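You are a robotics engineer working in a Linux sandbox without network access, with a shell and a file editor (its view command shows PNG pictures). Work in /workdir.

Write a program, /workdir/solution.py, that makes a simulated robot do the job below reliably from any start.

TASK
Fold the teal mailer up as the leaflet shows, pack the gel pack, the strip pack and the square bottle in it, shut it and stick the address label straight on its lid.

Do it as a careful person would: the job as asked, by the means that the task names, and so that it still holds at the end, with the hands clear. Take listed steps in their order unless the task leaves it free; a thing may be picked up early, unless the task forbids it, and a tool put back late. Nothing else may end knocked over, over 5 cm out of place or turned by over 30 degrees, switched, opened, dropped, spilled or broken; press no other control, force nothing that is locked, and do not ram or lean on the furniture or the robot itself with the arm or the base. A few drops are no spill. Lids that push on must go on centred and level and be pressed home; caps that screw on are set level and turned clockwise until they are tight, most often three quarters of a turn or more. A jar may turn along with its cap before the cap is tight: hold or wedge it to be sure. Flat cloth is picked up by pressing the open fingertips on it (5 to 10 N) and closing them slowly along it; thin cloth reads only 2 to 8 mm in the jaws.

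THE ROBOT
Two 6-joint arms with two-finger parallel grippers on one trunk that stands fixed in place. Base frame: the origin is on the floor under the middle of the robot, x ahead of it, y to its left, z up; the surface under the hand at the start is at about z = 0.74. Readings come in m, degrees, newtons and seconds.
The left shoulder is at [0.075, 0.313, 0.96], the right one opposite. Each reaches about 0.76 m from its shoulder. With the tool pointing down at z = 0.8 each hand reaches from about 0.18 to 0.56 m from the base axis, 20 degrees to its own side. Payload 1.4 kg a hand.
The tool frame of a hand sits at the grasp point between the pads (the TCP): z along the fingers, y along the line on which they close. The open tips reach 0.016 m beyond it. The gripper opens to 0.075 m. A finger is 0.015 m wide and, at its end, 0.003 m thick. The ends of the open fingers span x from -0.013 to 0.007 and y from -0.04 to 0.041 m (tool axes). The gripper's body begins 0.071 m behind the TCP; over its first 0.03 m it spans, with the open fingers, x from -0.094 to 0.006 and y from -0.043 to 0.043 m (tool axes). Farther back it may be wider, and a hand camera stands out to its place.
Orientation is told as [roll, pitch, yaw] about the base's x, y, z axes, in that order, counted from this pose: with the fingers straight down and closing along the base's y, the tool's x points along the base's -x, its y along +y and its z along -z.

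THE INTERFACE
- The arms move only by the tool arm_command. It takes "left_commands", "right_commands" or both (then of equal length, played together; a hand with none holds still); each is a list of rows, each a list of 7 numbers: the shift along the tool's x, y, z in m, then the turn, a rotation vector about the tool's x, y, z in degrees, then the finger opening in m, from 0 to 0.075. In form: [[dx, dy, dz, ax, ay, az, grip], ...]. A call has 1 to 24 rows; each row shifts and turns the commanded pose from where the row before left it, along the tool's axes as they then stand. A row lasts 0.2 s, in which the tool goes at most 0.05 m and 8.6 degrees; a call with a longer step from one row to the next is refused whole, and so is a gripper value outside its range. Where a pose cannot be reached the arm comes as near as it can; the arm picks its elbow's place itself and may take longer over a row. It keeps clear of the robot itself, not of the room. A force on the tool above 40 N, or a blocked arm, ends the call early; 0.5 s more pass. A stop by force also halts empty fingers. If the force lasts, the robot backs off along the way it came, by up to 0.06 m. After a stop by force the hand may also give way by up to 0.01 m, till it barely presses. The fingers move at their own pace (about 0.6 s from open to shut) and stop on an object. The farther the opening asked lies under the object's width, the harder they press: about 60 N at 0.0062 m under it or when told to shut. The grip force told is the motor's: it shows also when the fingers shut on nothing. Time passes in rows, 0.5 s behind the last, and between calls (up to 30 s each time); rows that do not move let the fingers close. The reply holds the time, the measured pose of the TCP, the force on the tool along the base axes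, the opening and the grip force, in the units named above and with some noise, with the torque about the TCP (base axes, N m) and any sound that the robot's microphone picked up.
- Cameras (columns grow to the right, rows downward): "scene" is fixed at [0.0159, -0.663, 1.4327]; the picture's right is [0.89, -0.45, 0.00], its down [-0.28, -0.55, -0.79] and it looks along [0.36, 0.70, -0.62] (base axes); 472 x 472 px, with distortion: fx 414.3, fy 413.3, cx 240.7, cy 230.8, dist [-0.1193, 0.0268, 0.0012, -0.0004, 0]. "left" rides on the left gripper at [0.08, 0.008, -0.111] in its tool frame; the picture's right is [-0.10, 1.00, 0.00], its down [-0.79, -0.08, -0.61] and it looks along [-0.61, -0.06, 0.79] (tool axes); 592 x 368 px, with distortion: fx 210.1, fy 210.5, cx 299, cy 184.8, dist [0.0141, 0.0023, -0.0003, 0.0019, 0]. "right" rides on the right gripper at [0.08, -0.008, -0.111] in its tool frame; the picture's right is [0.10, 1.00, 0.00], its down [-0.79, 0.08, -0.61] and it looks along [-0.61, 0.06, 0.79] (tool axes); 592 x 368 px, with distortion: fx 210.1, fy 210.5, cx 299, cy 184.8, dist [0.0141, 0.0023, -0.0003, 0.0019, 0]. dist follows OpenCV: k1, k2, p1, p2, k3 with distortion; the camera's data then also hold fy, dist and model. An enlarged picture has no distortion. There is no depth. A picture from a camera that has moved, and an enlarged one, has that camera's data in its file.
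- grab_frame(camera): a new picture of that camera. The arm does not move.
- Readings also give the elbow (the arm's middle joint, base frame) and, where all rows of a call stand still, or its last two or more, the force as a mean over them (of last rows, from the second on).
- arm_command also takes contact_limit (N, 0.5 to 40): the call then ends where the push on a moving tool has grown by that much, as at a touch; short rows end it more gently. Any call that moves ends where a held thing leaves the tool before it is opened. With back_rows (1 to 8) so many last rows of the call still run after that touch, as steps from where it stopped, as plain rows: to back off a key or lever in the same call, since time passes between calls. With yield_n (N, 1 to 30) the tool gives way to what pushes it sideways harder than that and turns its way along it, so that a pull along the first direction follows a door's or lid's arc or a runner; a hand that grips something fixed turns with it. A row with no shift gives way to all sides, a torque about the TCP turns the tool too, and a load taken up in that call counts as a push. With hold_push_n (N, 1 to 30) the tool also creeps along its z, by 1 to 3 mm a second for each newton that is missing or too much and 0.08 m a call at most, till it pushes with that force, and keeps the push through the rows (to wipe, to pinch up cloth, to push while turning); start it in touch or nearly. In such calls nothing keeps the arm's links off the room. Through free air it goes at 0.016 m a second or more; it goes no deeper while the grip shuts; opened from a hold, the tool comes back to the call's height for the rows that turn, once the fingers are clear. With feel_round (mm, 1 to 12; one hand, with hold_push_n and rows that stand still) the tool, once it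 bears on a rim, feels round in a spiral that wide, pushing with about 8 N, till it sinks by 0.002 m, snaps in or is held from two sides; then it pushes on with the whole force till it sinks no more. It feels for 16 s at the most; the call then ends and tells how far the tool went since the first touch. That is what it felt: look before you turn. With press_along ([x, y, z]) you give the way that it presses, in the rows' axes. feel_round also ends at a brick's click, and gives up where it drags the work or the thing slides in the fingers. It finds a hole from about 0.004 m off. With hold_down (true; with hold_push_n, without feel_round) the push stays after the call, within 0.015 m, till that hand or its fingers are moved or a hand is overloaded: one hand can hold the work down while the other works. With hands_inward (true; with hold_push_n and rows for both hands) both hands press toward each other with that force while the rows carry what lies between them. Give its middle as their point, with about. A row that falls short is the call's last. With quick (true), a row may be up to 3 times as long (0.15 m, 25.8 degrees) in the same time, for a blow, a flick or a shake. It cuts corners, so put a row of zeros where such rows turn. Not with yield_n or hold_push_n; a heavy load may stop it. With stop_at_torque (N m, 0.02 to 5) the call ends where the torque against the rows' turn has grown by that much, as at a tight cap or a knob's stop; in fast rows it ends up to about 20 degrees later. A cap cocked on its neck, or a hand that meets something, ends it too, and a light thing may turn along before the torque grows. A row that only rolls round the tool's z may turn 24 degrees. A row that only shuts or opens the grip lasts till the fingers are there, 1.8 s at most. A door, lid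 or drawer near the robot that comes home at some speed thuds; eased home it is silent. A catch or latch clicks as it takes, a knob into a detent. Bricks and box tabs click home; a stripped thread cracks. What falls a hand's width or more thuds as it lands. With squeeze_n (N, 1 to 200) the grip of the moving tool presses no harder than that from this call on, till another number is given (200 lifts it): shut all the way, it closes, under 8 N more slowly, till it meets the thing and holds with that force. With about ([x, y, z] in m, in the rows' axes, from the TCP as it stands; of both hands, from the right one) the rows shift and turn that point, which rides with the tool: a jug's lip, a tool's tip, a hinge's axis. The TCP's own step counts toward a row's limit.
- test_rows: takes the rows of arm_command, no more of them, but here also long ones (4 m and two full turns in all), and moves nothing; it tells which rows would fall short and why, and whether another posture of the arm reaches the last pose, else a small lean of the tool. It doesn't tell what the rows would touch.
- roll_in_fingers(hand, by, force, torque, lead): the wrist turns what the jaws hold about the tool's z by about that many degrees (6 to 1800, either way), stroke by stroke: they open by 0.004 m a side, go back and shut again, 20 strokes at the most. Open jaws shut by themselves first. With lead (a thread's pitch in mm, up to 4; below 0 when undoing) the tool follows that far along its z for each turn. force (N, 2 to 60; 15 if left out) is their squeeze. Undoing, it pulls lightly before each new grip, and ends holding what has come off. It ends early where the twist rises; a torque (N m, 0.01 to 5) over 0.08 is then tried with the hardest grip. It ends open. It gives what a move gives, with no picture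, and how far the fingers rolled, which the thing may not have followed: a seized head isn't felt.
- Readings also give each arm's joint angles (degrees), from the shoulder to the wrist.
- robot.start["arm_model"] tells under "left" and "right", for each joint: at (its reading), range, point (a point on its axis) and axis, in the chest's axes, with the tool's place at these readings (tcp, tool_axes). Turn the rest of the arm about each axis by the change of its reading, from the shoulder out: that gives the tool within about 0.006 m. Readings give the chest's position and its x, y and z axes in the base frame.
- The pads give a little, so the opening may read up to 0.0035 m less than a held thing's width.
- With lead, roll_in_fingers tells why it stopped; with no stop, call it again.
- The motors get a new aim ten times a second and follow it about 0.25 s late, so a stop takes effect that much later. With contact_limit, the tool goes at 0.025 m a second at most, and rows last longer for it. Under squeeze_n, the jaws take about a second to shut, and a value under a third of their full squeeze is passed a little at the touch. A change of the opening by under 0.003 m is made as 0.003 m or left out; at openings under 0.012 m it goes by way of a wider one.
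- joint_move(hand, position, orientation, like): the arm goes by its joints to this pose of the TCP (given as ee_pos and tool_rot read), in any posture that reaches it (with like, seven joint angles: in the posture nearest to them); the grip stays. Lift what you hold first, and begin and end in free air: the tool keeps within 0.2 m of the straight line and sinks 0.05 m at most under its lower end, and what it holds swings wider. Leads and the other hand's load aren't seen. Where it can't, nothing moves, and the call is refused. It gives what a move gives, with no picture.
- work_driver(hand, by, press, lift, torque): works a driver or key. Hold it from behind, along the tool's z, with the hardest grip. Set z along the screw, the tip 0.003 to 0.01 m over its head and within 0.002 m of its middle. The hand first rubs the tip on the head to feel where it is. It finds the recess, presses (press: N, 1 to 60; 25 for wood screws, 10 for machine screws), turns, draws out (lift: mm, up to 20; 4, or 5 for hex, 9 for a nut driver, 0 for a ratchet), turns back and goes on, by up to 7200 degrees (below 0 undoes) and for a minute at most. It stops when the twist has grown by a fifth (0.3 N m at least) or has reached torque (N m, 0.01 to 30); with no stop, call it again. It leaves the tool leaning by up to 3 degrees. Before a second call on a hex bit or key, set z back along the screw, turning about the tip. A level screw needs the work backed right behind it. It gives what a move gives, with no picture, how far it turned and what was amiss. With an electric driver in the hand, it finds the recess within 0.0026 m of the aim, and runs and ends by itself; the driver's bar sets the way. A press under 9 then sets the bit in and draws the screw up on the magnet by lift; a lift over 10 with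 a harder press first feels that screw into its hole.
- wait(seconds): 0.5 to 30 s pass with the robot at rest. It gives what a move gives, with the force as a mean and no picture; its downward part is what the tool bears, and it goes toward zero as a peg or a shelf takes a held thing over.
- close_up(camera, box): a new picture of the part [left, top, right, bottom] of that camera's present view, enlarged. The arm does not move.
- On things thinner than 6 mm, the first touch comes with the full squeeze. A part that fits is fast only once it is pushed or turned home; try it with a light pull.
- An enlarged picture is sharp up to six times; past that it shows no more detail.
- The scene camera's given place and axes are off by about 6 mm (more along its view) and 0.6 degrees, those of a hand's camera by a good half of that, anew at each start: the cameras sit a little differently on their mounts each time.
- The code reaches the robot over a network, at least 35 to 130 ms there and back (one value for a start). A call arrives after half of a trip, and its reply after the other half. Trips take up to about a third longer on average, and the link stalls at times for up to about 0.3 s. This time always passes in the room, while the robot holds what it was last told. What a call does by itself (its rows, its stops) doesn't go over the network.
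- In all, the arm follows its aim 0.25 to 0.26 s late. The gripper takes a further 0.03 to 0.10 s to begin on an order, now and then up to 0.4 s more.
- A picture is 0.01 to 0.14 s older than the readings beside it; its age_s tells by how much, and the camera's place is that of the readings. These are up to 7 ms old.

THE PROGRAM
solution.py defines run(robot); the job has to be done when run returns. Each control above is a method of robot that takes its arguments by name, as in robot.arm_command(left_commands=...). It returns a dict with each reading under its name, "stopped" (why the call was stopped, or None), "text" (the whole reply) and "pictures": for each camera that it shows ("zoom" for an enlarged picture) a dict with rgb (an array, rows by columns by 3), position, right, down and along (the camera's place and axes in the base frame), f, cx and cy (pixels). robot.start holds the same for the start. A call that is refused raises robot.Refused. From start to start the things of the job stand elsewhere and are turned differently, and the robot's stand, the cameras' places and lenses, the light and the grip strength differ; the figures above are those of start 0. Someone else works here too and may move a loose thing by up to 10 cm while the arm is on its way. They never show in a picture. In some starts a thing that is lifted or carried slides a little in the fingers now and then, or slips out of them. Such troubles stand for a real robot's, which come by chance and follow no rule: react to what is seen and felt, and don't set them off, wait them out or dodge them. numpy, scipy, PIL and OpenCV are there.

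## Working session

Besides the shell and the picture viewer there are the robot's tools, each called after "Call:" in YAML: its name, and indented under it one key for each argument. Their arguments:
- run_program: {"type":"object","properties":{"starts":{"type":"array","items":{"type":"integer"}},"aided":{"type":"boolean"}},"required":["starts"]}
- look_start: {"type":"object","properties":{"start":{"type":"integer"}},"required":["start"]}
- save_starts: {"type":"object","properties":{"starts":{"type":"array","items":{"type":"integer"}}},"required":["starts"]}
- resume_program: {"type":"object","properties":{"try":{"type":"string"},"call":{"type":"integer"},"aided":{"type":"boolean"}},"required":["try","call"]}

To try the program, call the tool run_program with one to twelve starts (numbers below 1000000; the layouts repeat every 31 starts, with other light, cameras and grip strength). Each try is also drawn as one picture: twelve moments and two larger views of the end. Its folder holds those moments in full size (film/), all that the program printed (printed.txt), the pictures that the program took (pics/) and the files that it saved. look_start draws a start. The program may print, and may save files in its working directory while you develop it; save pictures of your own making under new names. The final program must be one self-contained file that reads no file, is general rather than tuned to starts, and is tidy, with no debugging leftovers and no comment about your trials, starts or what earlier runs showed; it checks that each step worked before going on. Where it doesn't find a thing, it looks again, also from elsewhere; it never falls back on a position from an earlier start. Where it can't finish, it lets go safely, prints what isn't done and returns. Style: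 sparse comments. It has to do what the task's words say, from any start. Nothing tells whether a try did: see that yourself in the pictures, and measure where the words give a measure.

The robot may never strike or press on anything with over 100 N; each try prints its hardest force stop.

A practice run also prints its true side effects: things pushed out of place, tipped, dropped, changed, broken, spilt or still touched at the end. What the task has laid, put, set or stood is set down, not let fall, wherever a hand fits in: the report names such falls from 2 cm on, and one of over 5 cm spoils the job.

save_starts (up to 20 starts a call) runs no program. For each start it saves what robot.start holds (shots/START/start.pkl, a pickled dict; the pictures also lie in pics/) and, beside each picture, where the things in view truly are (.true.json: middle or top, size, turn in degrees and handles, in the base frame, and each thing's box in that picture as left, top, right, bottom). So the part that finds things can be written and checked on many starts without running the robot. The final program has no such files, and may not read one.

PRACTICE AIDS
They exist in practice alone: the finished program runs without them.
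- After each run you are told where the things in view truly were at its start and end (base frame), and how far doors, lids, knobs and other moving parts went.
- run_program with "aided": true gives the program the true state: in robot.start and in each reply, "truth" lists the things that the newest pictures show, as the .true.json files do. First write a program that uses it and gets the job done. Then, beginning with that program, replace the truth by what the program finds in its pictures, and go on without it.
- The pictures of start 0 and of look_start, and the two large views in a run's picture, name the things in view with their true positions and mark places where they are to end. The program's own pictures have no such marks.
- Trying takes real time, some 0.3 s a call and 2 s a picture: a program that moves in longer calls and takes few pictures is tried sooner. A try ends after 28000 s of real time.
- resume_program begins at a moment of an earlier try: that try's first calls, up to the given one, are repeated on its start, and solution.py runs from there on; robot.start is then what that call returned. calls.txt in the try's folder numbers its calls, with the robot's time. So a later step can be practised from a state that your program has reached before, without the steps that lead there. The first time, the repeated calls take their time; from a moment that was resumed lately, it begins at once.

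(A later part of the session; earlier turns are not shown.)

```bash
cd /workdir && sed -n 280,310p src/f_fold.py; cat dev/devtools.py dev/last.sh dev/part.sh dev/show.sh dev/ed.py
```

```text
            wall, lid, place = Pinch('front', flip, along, 30, slant), Pinch('lid', -1, -76, 28, lid_slant), flat(*there)
            raised = tipped(shifted(place, Z * 35), 22)
            return wall, lid, [
                {right: wall.aim(start, {'front': front}, 40)},
                {right: wall.aim(raised, {'front': 52}), left: lid.aim(raised, {'front': 52}, 60)},
                {right: Aim(self.rest_pose(right), 0), left: lid.aim(place, {'back': 132, 'lid': -6}, press=10)},
                {left: lid.aim(raised, {'front': 52}, 60, back=85)}]

        def lifting(*values):
            return stages(*values)[2]

        values = self.plan(lifting, (45, 10, -62, *start[:2, 3], bearing(start[:, 0])), (30, 25, 12, 50, 60, 25), SIGNS[1])
        (wall, lid, scenes), place = stages(*values), flat(*values[-3:])
        raised = shifted(place, Z * 35)
        self.travel(right, wall.aim(start, {'front': front}, 40, back=50), scenes[0][right])
        self.go(right, wall.aim(start, {'front': front}), rest=3)
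        self.go(right, wall.aim(shifted(start, Z * 15), {'front': 55}), wall.aim(raised, {'front': 45}),
                wall.aim(raised, {'front': 30}), rest=4, speed=100)
        self.sight.expect_place(place, 5)
        shots = [self.sight.zoom('scene', np.vstack(list(self.card(scenes[1][left].folds).values())), 30),
                 self.sight.shoot('left')]
        tilt = max(range(0, 46, 2), key=lambda t: sum(shot.overlap(tipped(raised, t), {'front': 30 + t}) for shot in shots))
        taking = lid.aim(tipped(raised, tilt), {}, 60)
        self.things['shown'] = np.vstack(list(self.card(taking.folds).values()))
        self.travel(left, Aim(backed(taking.T, 85), 60))
        del self.things['shown']
        for short in (0, 6, 12):
            self.go(left, Aim(backed(taking.T, short), 60), Aim(backed(taking.T, short), 0), rest=3, speed=100)
            log('lid taken', tilt, short, left.width, right.width)
            if left.width < 4.5:
                break
import pickle, time, traceback
np.set_printoptions(precision=1, suppress=True, linewidth=200)
_LOG = open('log.txt', 'w')
class Spy:
    def __init__(self, robot):
        self.r = robot; self.start = robot.start; self.Refused = robot.Refused; self.n = 0; self.base = 0; self.truth = {}; self.last = robot.start
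        self.take(robot.start)
    def take(self, r):
        self.fresh = {t['name']: t for t in r.get('truth', [])}
        self.truth.update(self.fresh)
    def __getattr__(self, name):
        def call(**k):
            self.n += 1
            r = getattr(self.r, name)(**k)
            self.take(r)
            if 'clock' in r: self.last = r
            odd = [l for l in r['text'].split('\n') if not l.startswith(('left_', 'right_', 'chest', 'clock', 'right joints', 'left joints')) and 'times; it has' not in l and 'stops so far' not in l and l.strip()]
            if (odd or r['stopped']) and name not in ('grab_frame',): log('   !', name, (r['stopped'] or '')[:70], [o[:150] for o in odd if not o.startswith('stopped')])
            return r
        return call
SPY = None
def log(*a):
    a = [round(float(v), 2) if isinstance(v, (float, np.floating)) else v for v in a]
    print(f'[{SPY.n}]' if SPY else '', *a, file=_LOG, flush=True)
SHORT = {'teal mailer ' + k: v for k, v in {'front wall': 'front', 'back wall': 'back', 'lid': 'lid', 'tuck flap': 'flap'}.items()}
for _s, _n in ((1, 'right'), (-1, 'left')):
    for _k, _v in {'front ear': 'front ear', 'back ear': 'back ear', 'lid wing': 'wing', 'outer wall': 'outer', 'wall top': 'top', 'inner wall': 'inner'}.items():
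        SHORT[f'teal mailer {_n} {_k}'] = (_v, _s)
def nm(n): return n if isinstance(n, str) else {'front ear': 'fe', 'back ear': 'be', 'wing': 'w', 'outer': 'o', 'top': 't', 'inner': 'i'}[n[0]] + 'LR'[n[1] > 0]
def true_folds(fresh=True): return {SHORT[k]: t['now'] for k, t in (SPY.fresh if fresh else SPY.truth).items() if k in SHORT}
def truth_line():
    m = SPY.truth.get('teal mailer')
    if not m: return ''
    return f"{m['centre']} {m['yaw']} t{m['tilt']} " + ' '.join(f'{nm(k)}={v:.0f}' for k, v in true_folds().items() if abs(v) > .5)
def state(job, arm):
    B = inv(job.sight.place)
    return f"{arm.name[0]} at {apply(B, arm.at[:3, 3])} goal {apply(B, arm.goal[:3, 3])} F {B[:3, :3] @ arm.force} w {arm.width:.1f}"
def snap(job, tag, cams=('scene',), focus=None, arm=None):
    got = {}
    for cam in cams:
        if cam == 'scene':
            c, r = focus or ((0, 40, 40), 170)
            shot = job.sight.zoom('scene', apply(job.sight.place, vec(*c) + r * np.vstack([np.eye(3), -np.eye(3)]) * (1, 1, .6)), 0)
        else: shot = job.sight.shoot(cam)
        got.update(SPY.fresh)
        im = np.ascontiguousarray(shot.rgb[..., ::-1]).astype('u1')
        if cam != 'scene': im = np.ascontiguousarray(im[::-1, ::-1])
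        cv2.imwrite(f's{SPY.n:03d}_{tag}.jpg', im)
    SPY.fresh = got
    log(tag, truth_line(), '|', state(job, arm) if arm else '')
def save(job, tag):
    d = {k: v for k, v in vars(job).items() if k not in ('robot', 'body', 'left', 'right', 'sight', 'cards', 'finder')}
    d = {k: ('Pinch', v.name, v.flip, v.along, v.radius, v.slant) if isinstance(v, Pinch) else v for k, v in d.items()}
    pickle.dump(dict(n=SPY.n + SPY.base, job=d, finder=(job.finder.free, job.finder.tints), left=vars(job.left), right=vars(job.right), x=job.sight.x, P=job.sight.P, mount=job.sight.mount,
                     pictures={c: {**p, 'rgb': np.asarray(p['rgb']).shape} for c, p in SPY.start['pictures'].items()}), open(f'state_{tag}.pkl', 'wb'))
    log('SAVED', tag)
def restore(blob):
    import base64
    r = SPY.wait(seconds=0.5)
    d = min((pickle.loads(base64.b64decode(b)) for b in blob), key=lambda d: sum(np.linalg.norm(Arm(n, r).read[:3, 3] - d[n]['read'][:3, 3]) for n in SIDE))
    SPY.base = d['n']
    SPY.start = {**r, 'pictures': {c: {**p, 'rgb': np.zeros(p['rgb'], 'u1')} for c, p in d['pictures'].items()}}
    job = Job(SPY)
    vars(job).update({k: Pinch(*v[1:]) if isinstance(v, tuple) and v[:1] == ('Pinch',) else v for k, v in d['job'].items()}); vars(job.left).update(d['left']); vars(job.right).update(d['right'])
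    job.finder.free, job.finder.tints = d.get('finder', (True, {}))
    job.sight.mount = d['mount']; job.sight.keep(d['x'], d['P']); job.body.note(r)
    return job
def run(robot):
    global SPY
    SPY = Spy(robot); t0 = time.time()
    try:
        experiment(restore(BLOB) if BLOB else Job(SPY))
    except Exception:
        log(traceback.format_exc()); print('EXC')
    log('real', time.time() - t0, 'cpu', time.process_time())
import os
START = int(os.getcwd().split('start')[-1]) if 'start' in os.getcwd() else 0
def ang(*names): f = true_folds(); return ','.join(f'{f[n]:.0f}' if n in f else '?' for n in names)
def tf(name): return true_folds(False).get(name, 0)
def sync(job, place=True, cam='scene'):
    """take the folds (and the place if it has moved) from the truth"""
    for k, v in true_folds(False).items(): job.sight.expect(k, v, 3)
    m = SPY.truth['teal mailer']; T = flat(m['centre'][0] * 1000, m['centre'][1] * 1000, m['yaw'])
    d = inv(job.sight.place) @ T
    if np.linalg.norm(d[:2, 3]) > 4 or abs(bearing(d[:, 0])) > 1.6: job.sight.expect_place(T, 3); log('moved', d[:2, 3], bearing(d[:, 0]))
def wrench(job, arm):
    q = inverse(arm.side, arm.read)[0]; given = inverse(arm.side, arm.sent)[0] - q
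    tau = (given - FRICTION * arm.slack) * STIFFNESS
    W = np.array([rotvec(forward(arm.side, q + d) @ inv(forward(arm.side, q))) for d in np.eye(6) / 100]) * 100
    s = np.linalg.lstsq(np.c_[levers(arm.side, q), W * 100] / (STIFFNESS * FRICTION)[:, None], tau / (STIFFNESS * FRICTION), rcond=0.02)[0]
    B = job.sight.place[:3, :3].T
    return f"F{B @ s[:3]} M{(B @ s[3:] * 10).round()}cNm ft{(B @ SPY.last[arm.name + '_ft_torque'] * 100).round()} dR{B @ rotvec(arm.goal @ inv(arm.at))} dp{B @ (arm.goal - arm.at)[:3, 3]} w{arm.width:.1f}"
def look(job, cam, spread=6):
    S = job.sight; shot = S.shoot(cam); old = S.place
    for k, v in true_folds(False).items(): S.expect(k, v, 2)
    S.expect_place(S.place, spread); r = S.fit([shot], (14, 10, 6, 4, 3)); d = inv(old) @ S.place
    log('look', cam, r, d[:3, 3], bearing(d[:, 0]))
def true_things(job, edge):
    job.edge = edge
    for n, size in (('gel pack', (90, 48, 17)), ('strip pack', (85, 36, 17)), ('square bottle', (85, 30, 30))):
        t = SPY.truth.get(n)
        if t: job.things[n] = solid(pose(np.array(t['centre']) * 1000, turn(Z * t['yaw'])), size)
    t = SPY.truth['address label']; T = pose(np.array(t['centre']) * 1000, turn(Z * t['yaw']))
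    job.things['feeder'] = solid(T @ pose((0, 25, -37)), (120, 143, 75), 15)
def err(job):
    if 'teal mailer' not in SPY.truth: return ''
    m = SPY.truth['teal mailer']; d = inv(flat(m['centre'][0] * 1000, m['centre'][1] * 1000, m['yaw'])) @ job.sight.place
    f = job.sight.folds
    return f"err {d[:3, 3]} {bearing(d[:, 0]):.1f} " + ' '.join(f'{nm(k)}={v:.0f}({f[k] - v:+.0f})' for k, v in true_folds(False).items() if abs(v) > 3 or abs(f[k] - v) > 3)
def why(job, scenes):
    out = []; R = job.room(scenes); k = 0
    for i, scene in enumerate(scenes):
        parts = job.obstacles({k: v for aim in scene.values() for k, v in aim.folds.items()})
        for arm, aim in scene.items():
            for c in np.nonzero(R[k] < job.ROOM * 0.6)[0]:
                what = ['reach', 'table', 'trunk', 'casing', 'finger', 'arms'][c]
                me = Posture(arm.side, aim.T, aim.grip)
                if c == 3: what += ':' + min((g, nm(n) if n in PANELS else str(n), w) for n, p in parts.items() for g, w in ((hand_gaps(aim.T, aim.grip, p)[0], ''), (me.link_gap(p), '*')))[1]
                if c == 4: what += ':' + min((hand_gaps(aim.T, aim.grip, p)[1], nm(n) if n in PANELS else str(n)) for n, p in parts.items() if n not in aim.touch)[1]
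                if c == 0: what += str(inverse(arm.side, aim.T)[0].round())
                out.append(f'{i}{arm.name[0]}.{what}={R[k, c]:.0f}')
            k += 1
    return ' '.join(out[:8])
def off(name, place):
    t = SPY.truth.get(name)
    if place is None or not t: return ''
    return f"at {place[:3, 3] - Z * TABLE} off {place[:2, 3] - np.array(t['centre'][:2]) * 1000} {wrap(bearing(place[:, 0]) - t['yaw'], 360 if name == LABEL else 180):.1f}"
def keep_shots(job, tag, shots):
    out = [dict(camera=s.camera, picture={**s.picture, 'rgb': cv2.imencode('.png', np.asarray(s.picture['rgb']))[1]}, hands=s.hands, T=s.T) for s in shots]
    pickle.dump(dict(shots=out, truth=dict(SPY.truth), x=job.sight.x, P=job.sight.P, mount=job.sight.mount), open(f'shots_{SPY.n:03d}_{tag}.pkl', 'wb'))
def label_truth(job):
    t, m = SPY.fresh.get('address label'), SPY.truth.get('teal mailer lid')
    if not t: return 'no label'
    b = SPY.truth['teal mailer']
    return f"TRUE label {t['centre']} {t['yaw']} t{t['tilt']} {t['foot_top_z']} lid {m['centre']} {m.get('yaw')} {m['now']} box {b['centre']} {b['yaw']}"
def tab(job, arm, s, tag):
    job.sight.shoot(arm.name); f = true_folds(False); o, t, i = (f.get((n, s), 0) for n in ('outer', 'top', 'inner'))
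    B = inv(job.sight.place); T = sided(s, B @ arm.at)
    log('tab', tag, f'o{o:.1f} t{t:.1f} i{i:.1f} x{98.3 + 58 * cos(o) + 6.7 * cos(o + t) + 57 * cos(o + t + i):.2f}', 'at', T[:3, 3], f'roll {np.degrees(np.arcsin(T[0, 2])):.1f}', 'F', B[:3, :3] @ arm.force * (s, 1, 1), f'w{arm.width:.1f}', 'tilt', SPY.truth['teal mailer']['tilt'], job.body.clicks)
def in_box():
    m = SPY.truth['teal mailer']; B = inv(flat(m['centre'][0] * 1000, m['centre'][1] * 1000, m['yaw']))
    return ' '.join(f"{n[:3]}{apply(B, np.array(t['centre']) * 1000).round()}{wrap(t['yaw'] - m['yaw'], 90):.0f}" for n, t in SPY.fresh.items() if n in SLOTS)
#END
#!/bin/bash
# last.sh [n runs] [grep pattern]: compact logs of the newest runs
cd /workdir; date +%T; for d in $(ls -d runs/* | tail -${1:-1}); do echo == $d; grep -E "${2:-.}" $d/log.txt | grep -v "^  \|^Traceback" | sed -E 's/ (fe|be|w)[LR]=[-0-9]+(\([-+0-9]+\))?//g; s/\[0\.[0-9]+, [-0-9.]+, 0.7[0-9]+\] [-0-9.]+//; s/ +/ /g; s/\[ /[/g; s/\.([] ])/\1/g' | cut -c1-${W:-170}; done
#!/bin/bash
# part.sh run_start from-pattern [n lines]
cd /workdir; sed -n "/$2/,\$p" runs/$1/log.txt | grep -v "^  \|^Traceback" | head -${3:-40} | sed -E 's/ (fe|be|o|t|i)[LR]=(79|8[0-9]|9[0-9]|10[01])(\([-+][0-9]+\))?//g; s/ +/ /g; s/\[ /[/g; s/\.([] ])/\1/g' | cut -c1-${W:-200}
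#!/bin/bash
# usage: show.sh [start] [cols] [scale] [glob]
cd /workdir; d=$(ls -d runs/*_start${1:-*} | sort | tail -1); echo $d; date +%T; sed -E 's/ (fe|be|o|t|i)[LR]=(79|8[0-9]|9[0-9]|10[01])//g; s/ +/ /g' $d/log.txt | cut -c1-${W:-260}
rm -f pics/m.png; ls $d/${4:-s*}.jpg >/dev/null 2>&1 && python3 dev/mont.py pics/m.png ${2:-5} ${3:-0.65} $d/${4:-s*}.jpg
def sub(p,a,b,cnt=1):
    s=open(p).read(); assert a in s,(p,a); open(p,'w').write(s.replace(a,b) if cnt==0 else s.replace(a,b,cnt))
def between(p,a,b,new):
    s=open(p).read(); i=s.index(a); j=s.index(b,i) if b else len(s); open(p,'w').write(s[:i]+new+s[j:])
A,B,M,R,D,E,F=('/workdir/src/'+n+'.py' for n in 'a_geom b_arm c_model c_room d_sight e_job f_fold'.split())
G='/workdir/src/g_lid.py'
```

```bash
cd /workdir && cat src/e_job.py src/c_model.py src/c_room.py
```

```text
# ---------------------------------------------------------------- planning moves

def hand(p, yaw, lean=0.0, toward=None):
    """Fingertips at p, the sloping side of the fingers toward yaw, the tips leaning toward a bearing."""
    toward = yaw if toward is None else toward
    return pose(p, turn(vec(sin(toward), -cos(toward), 0) * lean) @ turn(Z * yaw) @ DOWN)


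def sided(s, T):
    """A hand's pose in the mailer's frame, mirrored where s is -1."""
    return np.diag([s, 1, 1, 1]) @ T @ np.diag([1, s, 1, 1])


def backed(T, d):
    return T @ pose((0, 0, -d))


def in_reach(arm, T):
    """The pose, drawn toward the shoulder as far as the arm needs."""
    inward = unit((vec(60, 300 * arm.side, 0) - T[:3, 3]) * (1, 1, 0))
    return next((E for d in range(0, 200, 8) if arm.room(E := shifted(T, inward * d)) > 6), T)


def joint_line(arm, A, B):
    a, b = inverse(arm.side, A)[0], inverse(arm.side, B)[0]
    n = int(max(np.linalg.norm(A[:3, 3] - B[:3, 3]) / 28, abs(a - b).max() / 12)) + 1
    swept = [forward(arm.side, a + t * (b - a)) for t in np.arange(1, n) / n]
    straight = [pose(p, T) for p, T in zip(np.linspace(A[:3, 3], B[:3, 3], n + 1)[1:], swept)]
    return (straight if all(arm.room(T) > 1 for T in straight) else swept) + [B]


class Mover:
    # The room wanted: to joint limits, the table, the trunk, things from casing and fingers, and the other arm.
    ROOM = vec(6, 12, 20, 12, 5, 20)
    edge = 0.0

    def __init__(self, robot):
        self.robot = robot
        self.body = Body(robot)
        self.left, self.right = self.body.left, self.body.right
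        self.sight = Sight(robot, self.body)
        self.finder = Finder(self.sight)
        self.places, self.things, self.cards = {}, {}, {}

    def other(self, arm):
        return self.left if arm is self.right else self.right

    def go(self, arm, *path, **options):
        return self.body.move({arm: list(path)}, **options)

    def rest_pose(self, arm):
        return hand((300, 290 * arm.side, 940), -45 * arm.side, 25)

    def way(self, v, s=1):
        return self.sight.place[:3, :3] @ (vec(*v) * (s, 1, 1))

    def card(self, changes):
        """Points on each panel after these changes to the folds and the place."""
        folds = {**self.sight.folds, **changes}
        place = folds.pop('place', self.sight.place)
        key = tuple(folds.values())
        if key not in self.cards:
            if len(self.cards) > 300:
                self.cards.clear()
            self.cards[key] = {name: apply(T, POINTS[name]) for name, T in frames(folds).items()}
        return {name: apply(place, points) for name, points in self.cards[key].items()}

    def obstacles(self, changes):
        return {name: p[p[:, 2] > TABLE + 8] for name, p in {**self.card(changes), **self.things}.items()}

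    def crowding(self, changes):
        """How far the mailer would fall short of room to the things, the trunk and the table's edge."""
        card = np.vstack(list(self.card(changes).values()))[::3]
        gaps = [cKDTree(points).query(card, distance_upper_bound=60)[0].min() for points in self.things.values()]
        gaps += [card[:, 0].min() - 150, apply(changes['place'], block((-70, 70), (-54, 54), (0,)))[:, 0].min() - self.edge + 15]
        return np.maximum(0, 1 - np.array(gaps) / 25)

    def postures(self, arm, aim=None):
        """Where the arm is and, if it pushes, where it is commanded to be."""
        aim = aim or Aim(arm.goal, arm.grip, arm.push)
        poses = [aim.T] + ([bent(arm.side, aim.T, aim.push)] if np.linalg.norm(aim.push) > 3 else [])
        return [Posture(arm.side, T, aim.grip) for T in poses]

    def room(self, scenes):
        """The room of each hand in each scene (arm -> aim); an arm that is left out stays where it is."""
        present, found = {arm: self.postures(arm) for arm in (self.left, self.right)}, []
        for scene in scenes:
            placed = {**present, **{arm: self.postures(arm, aim) for arm, aim in scene.items()}}
            apart = min(a.gap(b) for a in placed[self.left] for b in placed[self.right])
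            parts = self.obstacles({k: v for aim in scene.values() for k, v in aim.folds.items()})
            for arm, aim in scene.items():
                me = placed[arm][0]
                firm, soft = (np.vstack([NOTHING] + [p for name, p in parts.items() if (name in aim.touch) == touched])
                              for touched in (False, True))
                casing, finger = hand_gaps(aim.T, aim.grip, NOTHING if aim.holds_on else firm)
                casing = min(casing, hand_gaps(aim.T, aim.grip, NOTHING if aim.holds_on else soft)[0])
                found.append((min(arm.room(p.T) for p in placed[arm]), me.table_gap(),
                              min(p.trunk_gap() for p in placed[arm]),
                              min(casing, me.link_gap(firm), me.link_gap(soft)), finger, apart))
        return np.array(found)

    def wants(self, scenes):
        """How far the scenes fall short of the room wanted."""
        flips = 0
        for arm in (self.left, self.right):
            joints = [inverse(arm.side, scene[arm].T)[0][5] for scene in scenes if arm in scene]
            flips += (abs(np.diff(joints)) > 170).sum()
        moved = [self.crowding(aim.folds) for scene in scenes for aim in scene.values() if 'place' in aim.folds]
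        return np.r_[np.ravel(moved), np.maximum(0, 1 - self.room(scenes) / self.ROOM).ravel(), 10.0 * flips]

    def plan(self, make, usual, spread, choices=((),), brush=12, strict=True):
        """Values near the usual ones, after one of the choices, for which the scenes from make have room."""
        def cost(choice, values):
            return np.square(self.wants(make(*choice, *values))).sum()

        found = []
        for choice in sorted(choices, key=lambda choice: cost(choice, usual)):
            values = search(lambda values: self.wants(make(*choice, *values)), usual, spread)
            found.append((cost(choice, values), (*choice, *values)))
            if found[-1][0] < 0.3:
                break
        best = min(found)[1]
        least = self.room(make(*best)).min(0)
        log('plan', make.__name__, np.round(best), least.round(), min(found)[0], why(self, make(*best)))
        if strict and (least < (0, -2, -5, -brush, -brush, -8)).any():
            raise NoRoom('the hands have no room')
        return best

    def plan_scenes(self, make, *ranges):
        return make(*self.plan(make, *ranges))

    def route(self, arm, T, grip):
        """A clear way from where the hand is to T."""
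        A, best = arm.goal, (np.inf, None)
        for rise, out in [(0, 0)] + [(r, o) for o in (0, 70, 150) for r in (30, 70, 120, 180, 240)]:
            tops = [pose((*E[:2, 3], max(E[2, 3], min(A[2, 3], T[2, 3]) + rise)), E) for E in (A, T)]
            tops = [shifted(E, (-out / 3, out * arm.side, 0)) for E in tops] if rise else []
            stops = [A, *tops, T]
            aims = [Aim(E, grip) for P, Q in zip(stops, stops[1:]) for E in joint_line(arm, P, Q)]
            cost = (rise + out) / 500 + 3 * np.square(self.wants([{arm: aim} for aim in aims])[:-7]).sum()
            if cost < best[0]:
                best = cost, aims
            if best[0] < 0.3 + rise / 500:
                break
        if best[0] > 2:
            log('route', arm.name, best[0], self.room([{arm: aim} for aim in best[1]]).min(0).round(), len(best[1]), why(self, [{arm: aim} for aim in best[1]]))
        return best[1]

    def travel(self, arm, aim, *then, **options):
        if arm.strayed:
            self.body.jump(arm, arm.at)
        return self.go(arm, *self.route(arm, aim.T, aim.grip), *then, **options)

    def park(self, arm):
        self.travel(arm, Aim(self.rest_pose(arm), arm.grip), speed=200)

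    def overview(self, arms):
        """Pictures of the table from above, ending in the rest pose."""
        shots = []
        for x, z, lean in ((300, 1010, 0), (470, 1000, 18), (None, None, None)):
            self.body.move({arm: [Aim(hand((x, 300 * arm.side, z), 0, lean) if x else self.rest_pose(arm), 0)]
                            for arm in arms}, speed=200, rest=1)
            shots += [self.sight.shoot(arm.name) for arm in arms]
        return shots

    def note_thing(self, name, place):
        self.places[name] = place
        if name == LABEL:
            self.things[name] = solid(place @ pose((0, 25, -FEEDER_TOP / 2)), (120, 143, FEEDER_TOP), 15)
        else:
            self.things[name] = solid(place @ pose(Z * SIZES[name][2] / 2), SIZES[name])

    def find(self, name, shots, near=None):
        """Looks for a thing in the pictures: on its side of the table, or at a place and then round about it."""
        x, y, _ = np.moveaxis(GRID, 2, 0)
        table = (x > self.edge) & (x < 820) & (abs(y) < 600)
        if near is None:
            areas = [((y < -100) if name == LABEL else (y > -50), 0.45)]
        else:
            areas = [(np.hypot(x - near[0, 3], y - near[1, 3]) < reach, least) for reach, least in ((22, 0.7), (150, 0.45))]
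        for area, least in areas:
            score, place = self.finder.search(name, shots, table & area, self.places)
            if score > least:
                fitted = self.finder.refine(name, shots, place)
                if np.linalg.norm((fitted - place)[:3, 3]) < 22:
                    self.note_thing(name, fitted)
                    log('find', name, score, off(name, fitted))
                    return True
        log('missed', name, score)
        return False

    def survey(self):
        arms = self.left, self.right
        shots = self.overview(arms) + [self.sight.shoot('scene')]
        log('blank', self.sight.find_blank(shots[-3:]))
        for shot in shots[::-1][:3]:
            log('fit', self.sight.fit([shot], (24, 18, 12, 8, 5, 3, 3)))
        for arm in arms:
            self.calibrate(arm)
        for shot in shots:
            self.finder.sort_pixels(shot)
        keep_shots(self, 'survey', shots)
        self.edge, self.things['border'] = self.finder.free_table(shots)
        far = self.things['border'][(self.things['border'][:, 0] > self.edge + 300) & (abs(self.things['border'][:, 1]) < 450)]
        self.things['leaflet'] = np.vstack([far + (0.3 * z, 0, z) for z in range(15, 200, 25)])
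        log('edge', self.edge, len(far), err(self))
        for name in SIZES:
            if not self.find(name, [shot for shot in shots if shot.camera == ('right' if name == LABEL else 'left')]):
                raise Failure(f'the {name} is not to be seen')

    def calibrate(self, arm):
        centre, s, tips = apply(self.sight.place, (0, 40, 0)), arm.side, False
        ahead = bearing(centre - (60, 300 * s, 0))
        for back, height, yaw, lean, toward in ((60, 110, 0, 25, 0), (30, 70, -60, 25, -40), (10, 60, 0, 15, 0),
                                                (50, 70, 70, 25, 50)):
            p = centre + (-back * cos(ahead), -back * sin(ahead), height)
            self.go(arm, Aim(in_reach(arm, hand(p, ahead + s * yaw, lean, ahead + s * toward)), 0 if tips else 75), rest=1)
            tips = tips or self.sight.see_fingertips(arm)
            log('calib', tips, self.sight.fit([self.sight.shoot(arm.name)], (14, 10, 6, 4, 3)))
        self.go(arm, Aim(self.rest_pose(arm), 0))


# ---------------------------------------------------------------- the mailer
# Its frame: origin under the middle of the floor, x to the right, y toward the lid.

HALF = 1.5


def mirrored(half):
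    return half + [(-x, y) for x, y in half[::-1]]


def die_cut():
    """name -> (parent, point on the crease, outward direction, outline) in the flat blank."""
    ear = [(95, 56.8), (139.5, 56.8), (143.3, 61), (143.3, 93), (119, 107.3), (95, 109)]
    wing = [(87, 114.3), (92, 114.7), (100, 117.3), (110, 124.5), (120, 135), (128.5, 146.5), (135, 157),
            (135, 191.7), (87, 208.8)]
    flap = [(81.8, 216), (81.8, 246), (80, 254.5), (75.4, 260.7), (69.2, 265), (61, 267)]
    panels = {'floor': (None, (0, 0), (0, 0), mirrored([(98.3, -54), (98.3, 54)])),
              'front': ('floor', (0, -54), (0, -1), mirrored([(95, -111.3), (95, -54)])),
              'back': ('floor', (0, 54), (0, 1), mirrored([(95, 54), (95, 112)])),
              'lid': ('back', (0, 112), (0, 1), mirrored([(87, 112), (87, 216)])),
              'flap': ('lid', (0, 216), (0, 1), mirrored(flap))}
    for s in (1, -1):
        parts = {'front ear': ('front', 95, [(x, -y) for x, y in ear[::-1]]),
                 'back ear': ('back', 95, ear),
                 'wing': ('lid', 87, wing),
                 'outer': ('floor', 98.3, [(98.3, -55), (156.3, -55), (156.3, 55), (98.3, 55)]),
                 'top': (('outer', s), 156.3, [(156.3, -51), (163, -50.7), (163, 50.7), (156.3, 51)]),
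                 'inner': (('top', s), 163, [(163, -50.7), (218.1, -48.4), (218.1, 48.4), (163, 50.7)])}
        for name, (parent, at, outline) in parts.items():
            panels[name, s] = parent, (s * at, 0), (s, 0), [(s * x, y) for x, y in outline[::s]]
    return {name: (parent, vec(*at, HALF), vec(*out, 0), np.array([(*p, HALF) for p in outline]))
            for name, (parent, at, out, outline) in panels.items()}


PANELS = die_cut()
NAMES = list(PANELS)
CREASES = NAMES[1:]


def frames(angles):
    """Where the folds take each panel, in the mailer's frame."""
    out = {'floor': np.eye(4)}
    for name in CREASES:
        parent, at, outward, _ = PANELS[name]
        out[name] = out[parent] @ about(at, vec(outward[1], -outward[0], 0) * angles.get(name, 0))
    return out


def cut_edges(step=4.0):
    """Points along the cut edges: panel index, place and outward direction."""
    found = []
    for k, (name, (_, _, _, outline)) in enumerate(PANELS.items()):
        for a, b in zip(outline, np.roll(outline, -1, 0)):
            n, d = int(np.linalg.norm(b - a) / step), unit(b - a)
            out = vec(d[1], -d[0], 0)
            for t in (np.arange(n) + 0.5) / max(n, 1):
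                p = a + t * (b - a)
                joined = any(cv2.pointPolygonTest(o[3][:, :2].astype('f4'), tuple((p + out / 2)[:2]), False) >= 0
                             for o in PANELS.values())
                notch, tab = name == 'front' and abs(p[0]) < 12, abs(p[0]) > 218 and 16 < abs(p[1]) < 40
                if not (joined or notch or tab):
                    found.append((k, p, out))
    for s in (1, -1):
        for t in (1, -1):
            for y in (21, 26, 31, 36):
                found += [(0, vec(s * 88.8, t * y, HALF), s * X), (0, vec(s * 93.6, t * y, HALF), -s * X)]
            found += [(0, vec(s * 91.2, t * 16.8, HALF), t * Y), (0, vec(s * 91.2, t * 39.6, HALF), -t * Y)]
    for a in (30, 60, 90, 120, 150):
        found.append((1, vec(10.4 * cos(a), 10.4 * sin(a) - 111.3, HALF), -vec(cos(a), sin(a), 0)))
    return [np.array(column) for column in zip(*found)]


EDGE_PANEL, EDGE_AT, EDGE_OUT = cut_edges()


def panel_points(outline, step=6.0):
    rim = [a + t * (b - a) for a, b in zip(outline, np.roll(outline, -1, 0))
           for t in np.arange(0, 1, step / np.linalg.norm(b - a))]
    low, high = outline.min(0), outline.max(0)
    inside = [(x, y, HALF) for x in np.arange(low[0] + 4, high[0], 9) for y in np.arange(low[1] + 4, high[1], 9)
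              if cv2.pointPolygonTest(outline[:, :2].astype('f4'), (x, y), False) > 0]
    return np.array(rim + inside)


POINTS = {name: panel_points(panel[3]) for name, panel in PANELS.items()}


# ---------------------------------------------------------------- room for the hands

NOTHING = np.zeros((0, 3))


def block(xs, ys, zs):
    return np.array([(x, y, z) for x in xs for y in ys for z in zs], float)


def solid(T, size, step=10.0):
    """Points that fill a cuboid."""
    return apply(T, block(*(np.linspace(-s / 2, s / 2, int(s / step) + 2) for s in size)))


CASING = [block((-94, 6), (-48, 48), (-117, -80)), block((-76, -12), (-32, 32), (-215, -117)),
          block((66, 100), (-22, 22), (-150, -115)), block((-20, 70), (-8, 8), (-140, -120))]
FINGER_CUTS = [block((x, 6), (0, t), (z,)) for z, x, t in ((0, -6, 3), (-22, -24, 8), (-45, -48, 18), (-62, -92, 27),
                                                           (-80, -94, 28))]
FINGER = [np.vstack(pair) for pair in zip(FINGER_CUTS, FINGER_CUTS[1:])]
CASING_FACES, FINGER_FACES = ([np.unique(ConvexHull(part).equations.round(6), axis=0) for part in parts]
                              for parts in (CASING, FINGER))
CASING_POINTS = np.unique(np.vstack([(p[:, None] + p).reshape(-1, 3) / 2 for p in CASING]), axis=0)
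BULK, BULK_RADII = np.array([(87, -8, -136), (-44, -6, -195), (-37, -2, -59)]), vec(31, 52, 88)


def fingers(width):
    return [(part + Y * width / 2) * (1, s, 1) for s in (1, -1) for part in FINGER]


def hand_points(T, width):
    return apply(T, np.vstack([CASING_POINTS] + fingers(width)))


def outside(faces, p):
    return min((p @ H[:, :3].T + H[:, 3]).max(1).min() for H in faces) if len(p) else 50.0


def hand_gaps(T, width, points):
    """How far the nearest of the points lies from the gripper's casing and from its fingers."""
    p = apply(inv(T), points)
    p = p[(abs(p - (0, 0, -105)) < (130, 90, 140)).all(1)]
    near = p[(p[:, 2] > -100) & (p[:, 0] < 30)]
    return (outside(CASING_FACES, p[p[:, 2] < -50]),
            outside(FINGER_FACES, np.c_[near[:, 0], abs(near[:, 1]) - width / 2, near[:, 2]]))


def link_points(side, T):
    """Points along the middle of the wrist's motor, the wrist and the forearm."""
    q = inverse(side, T)[0]
    out, wrist = vec(cos(q[0]), sin(q[0]), 0), apply(T, WRIST - TIP)
    pitch = q[1] + q[2] + q[3] - 180
    knuckle = wrist + DROP * (out * sin(pitch) + Z * cos(pitch))
    elbow = vec(60, 300 * side, 960) + out * (20 + UPPER * sin(q[1])) + Z * UPPER * cos(q[1])
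    motor = wrist + 65 * (out * cos(pitch) - Z * sin(pitch))
    return np.vstack([np.linspace(motor, wrist, 3), (wrist + knuckle) / 2, np.linspace(knuckle, elbow, 8)])


class Posture:
    """An arm as an obstacle."""

    def __init__(self, side, T, width):
        self.T, self.width, self.points, self.links = T, width, hand_points(T, width), link_points(side, T)

    def gap(self, other):
        gaps = [np.linalg.norm(self.links[:, None] - other.links, axis=2).min() - 100]
        for a, b in ((self, other), (other, self)):
            gaps += [*hand_gaps(a.T, a.width, b.points), np.linalg.norm(a.points[:, None] - b.links, axis=2).min() - 52]
        return min(gaps)

    def link_gap(self, points):
        return np.linalg.norm(self.links[:7, None] - points[::3], axis=2).min(initial=90) - 40

    def table_gap(self):
        z = self.points[:, 2] - TABLE
        upper = apply(inv(self.T), self.points)[:, 2] < -30
        return min(z[upper].min(), self.links[:, 2].min() - TABLE - 45)

    def trunk_gap(self):
        x, y, z = apply(self.T, BULK).T
        gaps = [np.linalg.norm(np.maximum(v, 0), axis=0) + np.minimum(v.max(0), 0)
                for v in (np.array([x - 150, z - 845]), np.array([x - 100, abs(abs(y) - 300) - 40, z - 962]))]
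        return (np.minimum(*gaps) - BULK_RADII).min()


def search(misses, usual, spread, tries=24):
    """The values within the spread that miss least, with a slight liking for the usual ones."""
    usual, spread = np.array(usual, float), np.array(spread, float)

    def residuals(u):
        return np.r_[misses(usual + u * spread), 0.25 * u]

    def cost(u):
        return np.square(residuals(u)).sum()

    best = np.zeros(len(usual))
    if cost(best) > 0.02:
        best = least_squares(residuals, best, jac=lambda u: slopes(residuals, u), bounds=(-1, 1), max_nfev=10,
                             ftol=0.02).x
    if cost(best) > 1:
        guess = min(np.random.default_rng(0).uniform(-0.8, 0.8, (tries, len(usual))), key=cost)
        best = min(best, least_squares(residuals, guess, jac=lambda u: slopes(residuals, u), bounds=(-1, 1),
                                       max_nfev=10, ftol=0.02).x, key=cost)
    return usual + best * spread


def slopes(function, x, step=0.03):
    here = function(x)
    return np.array([function(x + d) - here for d in np.eye(len(x)) * step]).T / step
```

```bash
cd /workdir && cat src/a_geom.py src/d_sight.py
```

```text
"""Folds the teal mailer, packs it, shuts it and labels it. Lengths in mm, angles in degrees."""
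import itertools
import re
from contextlib import suppress

import cv2
import numpy as np
from scipy.optimize import least_squares
from scipy.spatial import ConvexHull, cKDTree
from scipy.spatial.transform import Rotation

X, Y, Z = np.eye(3)
DOWN = np.diag([-1.0, 1.0, -1.0])
TABLE = 740.0
SIGNS = {count: list(itertools.product((1, -1), repeat=count)) for count in (1, 2, 3)}


class Failure(Exception):
    pass


class NoRoom(Failure):
    pass


# ---------------------------------------------------------------- geometry

def vec(*a):
    return np.array(a, float)


def unit(v):
    v = np.asarray(v, float)
    return v / np.maximum(np.linalg.norm(v, axis=-1, keepdims=True), 1e-12)


def sin(a):
    return np.sin(np.radians(a))


def cos(a):
    return np.cos(np.radians(a))


def bearing(v):
    return float(np.degrees(np.arctan2(v[1], v[0])))


def wrap(a, period=360.0):
    return (a + period / 2) % period - period / 2


def turn(rotvec):
    return cv2.Rodrigues(np.radians(np.asarray(rotvec, float)))[0]


def rotvec(R):
    return Rotation.from_matrix(R[:3, :3]).as_rotvec(degrees=True)


def pose(p=(0, 0, 0), R=None):
    T = np.eye(4)
    T[:3, 3] = p
    if R is not None:
        T[:3, :3] = R[:3, :3]
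    return T


def inv(T):
    return pose(-T[:3, :3].T @ T[:3, 3], T[:3, :3].T)


def apply(T, points):
    return np.asarray(points, float) @ T[:3, :3].T + T[:3, 3]


def about(point, rv):
    R = turn(rv)
    return pose(point - R @ point, R)


def flat(x, y, yaw, z=TABLE):
    return pose((x, y, z), turn(Z * yaw))


def shifted(T, d):
    return pose(T[:3, 3] + d, T)


def blend(A, B, t):
    return pose(A[:3, 3] + t * (B[:3, 3] - A[:3, 3]), A[:3, :3] @ turn(t * rotvec(inv(A) @ B)))


# ---------------------------------------------------------------- seeing

CELL = 4.0
GRID = np.dstack(np.meshgrid(np.arange(-150, 1100, CELL), np.arange(-750, 750, CELL), TABLE, indexing='ij'))


def stencil(outlines, yaw):
    size = int(np.linalg.norm(np.vstack(outlines)[:, :2], axis=1).max() / CELL) + 2
    out = np.zeros((2 * size + 1, 2 * size + 1), 'f4')
    for outline in outlines:
        corners = (outline @ turn(Z * yaw).T)[:, 1::-1] / CELL + size
        cv2.fillConvexPoly(out, cv2.convexHull(np.round(corners).astype('i4')), 1)
    return out


def mean_under(layer, mask):
    return cv2.filter2D(layer.astype('f4'), -1, mask / mask.sum(), borderType=cv2.BORDER_CONSTANT)


def best_place(scores, step):
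    """The best score and its place, where scores(yaw) rates each cell of the grid."""
    score, (j, i), yaw = max((*cv2.minMaxLoc(scores(yaw))[1::2], yaw) for yaw in range(0, 360, step))
    return score, flat(*GRID[i, j, :2], yaw)


def given_pose(picture):
    u, _, v = np.linalg.svd(np.array([picture['right'], picture['down'], picture['along']]).T)
    return pose(np.array(picture['position']) * 1000, u @ v)


def sample(image, uv):
    uv = np.clip(uv, -50, 5000).astype('f4')
    grid = uv if uv.ndim == 3 else uv[None]
    out = cv2.remap(image, grid[..., 0], grid[..., 1], cv2.INTER_LINEAR, borderMode=cv2.BORDER_REPLICATE)
    return out if uv.ndim == 3 else out[0]


class Shot:
    def __init__(self, camera, picture, body):
        self.camera, self.picture = camera, picture
        self.rgb = np.asarray(picture['rgb'], 'f4')
        r, g, b = cv2.split(self.rgb)
        self.teal = g - r - np.maximum(0, b - g)
        self.light = (r + g + b) / 3
        self.card = (cv2.blur(self.teal, (3, 3)) > 0.2 * cv2.blur(g, (3, 3)) + 3).astype('f4')
        self.vote = self.card - ((r > 1.1 * b) & (self.light > 80))
        self.given = given_pose(picture)
        self.hands = {arm.name: (arm.read, arm.width) for arm in (body.left, body.right)}
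        self.T = self.given

    def project(self, points, T=None):
        c = self.picture
        d = apply(inv(self.T if T is None else T), points)
        z = np.maximum(d[..., 2], 1)
        x, y = d[..., 0] / z, d[..., 1] / z
        k1, k2, p1, p2, _ = c.get('dist', [0] * 5)
        r2 = np.minimum(x * x + y * y, 3.5)
        g = 1 + k1 * r2 + k2 * r2 * r2
        return np.stack([c['f'] * (x * g + 2 * p1 * x * y + p2 * (r2 + 2 * np.minimum(x * x, 4))) + c['cx'],
                         c.get('fy', c['f']) * (y * g + p1 * (r2 + 2 * np.minimum(y * y, 4)) + 2 * p2 * x * y)
                         + c['cy']], -1)

    def rays(self, uv):
        c = self.picture
        K = np.array([[c['f'], 0, c['cx']], [0, c.get('fy', c['f']), c['cy']], [0, 0, 1]])
        xy = cv2.undistortPoints(np.asarray(uv, float).reshape(-1, 1, 2), K, np.array(c.get('dist', [0.0] * 5)))[:, 0]
        return np.c_[xy, np.ones(len(xy))] @ self.T[:3, :3].T

    def on_level(self, uv, z):
        d = self.rays(uv)
        return self.T[:3, 3] + d * ((z - self.T[2, 3]) / d[:, 2:])

    def covered(self, placed):
        mask = np.zeros(self.teal.shape, 'u1')
        for name, T in zip(NAMES, placed):
            corners = apply(T, PANELS[name][3])
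            if apply(inv(self.T), corners)[:, 2].min() > 20:
                cv2.fillConvexPoly(mask, np.round(self.project(corners)).astype('i4'), 1)
        return mask

    def overlap(self, place, folds):
        """How well the mailer, placed and folded like this, would cover the teal in the picture and not the table."""
        mask = self.covered([place @ T for T in frames(folds).values()])
        return (self.vote * mask).sum() / max(self.card.sum(), 0.05 * mask.size)

    def within(self, uv, border=4):
        h, w = self.teal.shape
        return (uv[..., 0] > border) & (uv[..., 0] < w - border) & (uv[..., 1] > border) & (uv[..., 1] < h - border)


def through_card(eye, points, placed, own):
    """Which points are hidden from the eye by another panel."""
    hidden = np.zeros(len(points), bool)
    for k, name in enumerate(NAMES):
        back = inv(placed[k])
        e, p = apply(back, eye), apply(back, points)
        t = (HALF - e[2]) / (p[:, 2] - e[2] + 1e-9)
        hit = e[:2] + t[:, None] * (p - e)[:, :2]
        corners = PANELS[name][3][:, :2]
        along = unit(np.roll(corners, -1, 0) - corners)
        normal = np.c_[along[:, 1], -along[:, 0]]
        inside = (hit @ normal.T - (corners * normal).sum(1)).max(1) < 2
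        hidden |= inside & (t > 0) & (t < 1) & (own != k)
    return hidden


class Sight:
    """Keeps one estimate of the joint offsets, the camera mounts, the mailer's place and its folds."""
    BIAS = {'left': slice(0, 6), 'right': slice(6, 12)}
    MOUNT = {'left': slice(12, 18), 'right': slice(18, 24), 'scene': slice(24, 30)}
    PLACE, FOLDS, SIZE = slice(30, 36), slice(36, 52), 52
    PLAY = vec(0.17, 0.1, 0.15, 0.2, 0.12, 0.25)

    def __init__(self, robot, body):
        self.robot, self.body = robot, body
        self.x = np.zeros(self.SIZE)
        spread = [1, 1, 1, 2, 2, 2.5] * 2 + [3, 3, 3, 0.4, 0.4, 0.4] * 2 + [7, 7, 12, 0.7, 0.7, 0.7] + [0.01] * 22
        self.P = np.diag(np.square(spread))
        self.mount = {name: inv(getattr(body, name).read) @ given_pose(robot.start['pictures'][name]) for name in SIDE}

    def place_of(self, x):
        px, py, yaw, lift, *tilt = x[self.PLACE]
        return flat(px, py, yaw, TABLE + lift) @ pose(R=turn((*tilt, 0)))

    @property
    def place(self):
        return self.place_of(self.x)

    @property
    def folds(self):
        return dict(zip(CREASES, self.x[self.FOLDS]))

    def reset(self, i, value, spread):
        self.P[i, :] = self.P[:, i] = 0
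        self.x[i], self.P[i, i] = value, spread ** 2

    def expect(self, name, angle, spread):
        self.reset(self.FOLDS.start + CREASES.index(name), angle, spread)

    def expect_place(self, T, spread):
        for k, (value, scale) in enumerate(((T[0, 3], 1), (T[1, 3], 1), (bearing(T[:, 0]), 0.5))):
            self.reset(self.PLACE.start + k, value, spread * scale)

    def camera_of(self, shot, x, play=0):
        m = x[self.MOUNT[shot.camera]]
        fix = pose(m[:3], turn(m[3:]))
        if shot.camera == 'scene':
            return shot.given @ fix
        hand = getattr(self.body, shot.camera).to_true(shot.hands[shot.camera][0], x[self.BIAS[shot.camera]] + play)
        return hand @ self.mount[shot.camera] @ fix

    def shoot(self, camera, box=None):
        if box is None:
            picture = self.body.hear(self.robot.grab_frame(camera=camera))['pictures'][camera]
        else:
            picture = self.body.hear(self.robot.close_up(camera=camera, box=[int(v) for v in box]))['pictures']['zoom']
        shot = Shot(camera, picture, self.body)
        shot.T = self.camera_of(shot, self.x)
        return shot

    def zoom(self, camera, points, margin=8):
        """An enlarged picture around these points."""
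        whole = Shot(camera, self.robot.start['pictures'][camera], self.body)
        uv = whole.project(points, self.camera_of(whole, self.x))
        size = np.array(whole.teal.shape[::-1])
        low, high = np.clip(uv.min(0) - margin, 0, size), np.clip(uv.max(0) + margin, 0, size)
        span = size * max(((high - low) / size).max(), 0.17)
        if span[0] > 0.85 * size[0]:
            return self.shoot(camera)
        corner = np.clip((low + high - span) / 2, 0, size - span)
        return self.shoot(camera, [*corner, *(corner + span)])

    def hand_mask(self, shot, grow=5):
        mask = np.zeros(shot.teal.shape, 'u1')
        for name, (read, width) in shot.hands.items():
            T = getattr(self.body, name).to_true(read)
            for k, part in enumerate(CASING + fingers(width)):
                points = apply(T, part)
                if (name != shot.camera or k not in (1, 2, 3)) and apply(inv(shot.T), points)[:, 2].min() > 5:
                    cv2.fillConvexPoly(mask, cv2.convexHull(np.clip(shot.project(points), -3e3, 3e3).astype('i4')), 1)
        return cv2.dilate(mask, np.ones((grow, grow), 'u1')).astype('f4')

    def keep(self, x, P):
        self.x, self.P = x[:self.SIZE].copy(), P[:self.SIZE, :self.SIZE].copy()
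        for name in SIDE:
            getattr(self.body, name).bias = self.x[self.BIAS[name]].copy()

    def see_fingertips(self, arm):
        """Finds how the camera sits on its mount from the tips of the open fingers."""
        tips = np.array([(4.5, s * (arm.width / 2 + 1), 0) for s in (1, -1)])
        shot = self.zoom(arm.name, apply(arm.at, tips), 30)
        level = np.percentile(shot.rgb[..., 1], 70)
        dark = cv2.morphologyEx((cv2.blur(shot.rgb[..., 1], (3, 3)) < 0.6 * level).astype('u1'), cv2.MORPH_OPEN,
                                np.ones((5, 5), 'u1'))
        _, blobs = cv2.connectedComponents(dark)
        seen = []
        for tip in tips:
            end, root = shot.project(apply(arm.at, [tip, tip + (-4, np.sign(tip[1]) * 3, -28)]))
            u, v = np.clip(root, 0, np.array(dark.shape[::-1]) - 1).astype(int)
            pixels = np.argwhere(blobs == blobs[v, u])[:, ::-1]
            reach = pixels @ unit(end - root)
            seen.append(pixels[reach > reach.max() - 3].mean(0) + 2 * unit(end - root))
            if not dark[v, u] or np.linalg.norm(seen[-1] - end) > 0.085 * shot.picture['f']:
                return False

        def miss(x):
            return (shot.project(apply(arm.to_true(arm.read, x[self.BIAS[arm.name]]), tips),
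                                 self.camera_of(shot, x)) - seen).ravel() / 1.5

        J = np.array([(miss(self.x + d) - miss(self.x)) * 100 for d in np.eye(self.SIZE) / 100]).T
        S = np.linalg.inv(J @ self.P @ J.T + np.eye(4))
        if miss(self.x) @ S @ miss(self.x) > 25:
            return False
        gain = self.P @ J.T @ S
        self.keep(self.x - gain @ miss(self.x), self.P - gain @ J @ self.P)
        return True

    def find_blank(self, shots):
        """Searches the whole table for the flat blank; returns the share of it that was seen."""
        votes = [sample(shot.vote, uv) * shot.within(uv) for shot in shots for uv in [shot.project(GRID)]]
        votes = sum(votes) / np.maximum(sum(map(abs, votes)), 1)
        outlines = [panel[3] for panel in PANELS.values()]
        score, place = best_place(lambda yaw: mean_under(votes, stencil(outlines, yaw)), 3)
        self.expect_place(place, 20)
        return score

    def panels_of(self, x):
        place = self.place_of(x)
        return np.array([place @ T for T in frames(dict(zip(CREASES, x[self.FOLDS]))).values()])

    def match_edges(self, shot, placed, reach):
        """Pairs visible points of the cut edges with edges in the picture."""
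        eye = shot.T[:3, 3]
        T = placed[EDGE_PANEL]
        world = np.einsum('nij,nj->ni', T[:, :3, :3], EDGE_AT) + T[:, :3, 3]
        face = np.sign(((eye - world) * T[:, :3, 2]).sum(1))[:, None] * HALF
        local, world = EDGE_AT + face * Z, world + face * T[:, :3, 2]
        out = np.einsum('nij,nj->ni', T[:, :3, :3], EDGE_OUT)
        uv = shot.project(world)
        along = shot.project(world + np.cross(T[:, :3, 2], out)) - uv
        n = unit(np.c_[along[:, 1], -along[:, 0]])
        n *= np.sign(((shot.project(world + out) - uv) * n).sum(1))[:, None]
        ok = shot.within(uv) & ~through_card(eye, world, placed, EDGE_PANEL) & (sample(shot.masked, uv) < 0.5)
        ok &= (sample(shot.covered(placed), uv + 4 * n) == 0) | (abs(EDGE_AT[:, :2]) < (95, 50)).all(1) & (self.folds['back'] < 30)
        steps = np.arange(-reach, reach + 0.1, 0.5)
        line, d = uv[:, None] + n[:, None] * steps[:, None], n[:, None]
        drop = sample(shot.teal, line - d) - sample(shot.teal, line + d)
        fair = (sample(shot.card, line - 2.5 * d) > 0.5) & (sample(shot.card, line + 2.5 * d) < 0.5) \
            & (sample(shot.masked, line + 2 * d) < 0.5) & shot.within(line)
        k = (drop * fair * (1 - 0.4 * abs(steps) / reach)).argmax(1)
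        peak = (drop * fair)[np.arange(len(k)), k]
        w = np.maximum(drop - peak[:, None] / 2, 0) * (abs(steps - steps[k][:, None]) < 2)
        found = uv + n * ((w * steps).sum(1) / (w.sum(1) + 1e-9))[:, None]
        shown = ok.sum()
        ok &= peak > 8
        return EDGE_PANEL[ok], local[ok], found[ok], n[ok], shown

    def fit(self, shots, reaches=(10, 7, 5, 3, 3)):
        """Fits the estimate to the pictures; returns the share of the visible outline that agrees."""
        size = self.SIZE + 6 * len(shots)
        x = prior = np.r_[self.x, np.zeros(size - self.SIZE)]
        weight = np.diag(np.r_[np.zeros(self.SIZE), np.tile(self.PLAY, len(shots)) ** -2.0])
        weight[:self.SIZE, :self.SIZE] = np.linalg.inv(self.P)

        def cameras(x):
            return [self.camera_of(shot, x, play) for shot, play in zip(shots, x[self.SIZE:].reshape(-1, 6))]

        def misses(eyes, placed):
            out = []
            for shot, eye, (k, local, found, n, _) in zip(shots, eyes, pairs):
                world = np.einsum('nij,nj->ni', placed[k, :3, :3], local) + placed[k, :3, 3]
                out.append(((shot.project(world, eye) - found) * n).sum(1))
            return np.concatenate(out)

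        for shot, eye in zip(shots, cameras(x)):
            shot.T = eye
            shot.masked = self.hand_mask(shot)
        for reach in reaches:
            eyes, placed = cameras(x), self.panels_of(x)
            for shot, eye in zip(shots, eyes):
                shot.T = eye
            pairs = [self.match_edges(shot, placed, reach) for shot in shots]
            r = misses(eyes, placed)
            J = np.array([(misses(eyes, self.panels_of(x + d)) if self.PLACE.start <= i < self.SIZE else
                           misses(cameras(x + d), placed)) - r for i, d in enumerate(np.eye(size) / 100)]).T * 100
            step = np.zeros(size)
            for scale in (reach, reach / 2, reach / 4, reach / 5):
                w = 1 / (1 + ((r + J @ step) / scale) ** 2) / (0.6 * reach) ** 2
                H = weight + J.T @ (J * w[:, None])
                step = -np.linalg.solve(H, weight @ (x - prior) + J.T @ (w * r))
            x = x + step
        for shot, eye in zip(shots, cameras(x)):
            shot.T = eye
        share = (abs(r + J @ step) < 1.5).sum() / max(40, sum(pair[4] for pair in pairs))
        if share > 0.4:
            self.keep(x, np.linalg.inv(H))
        return share
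```

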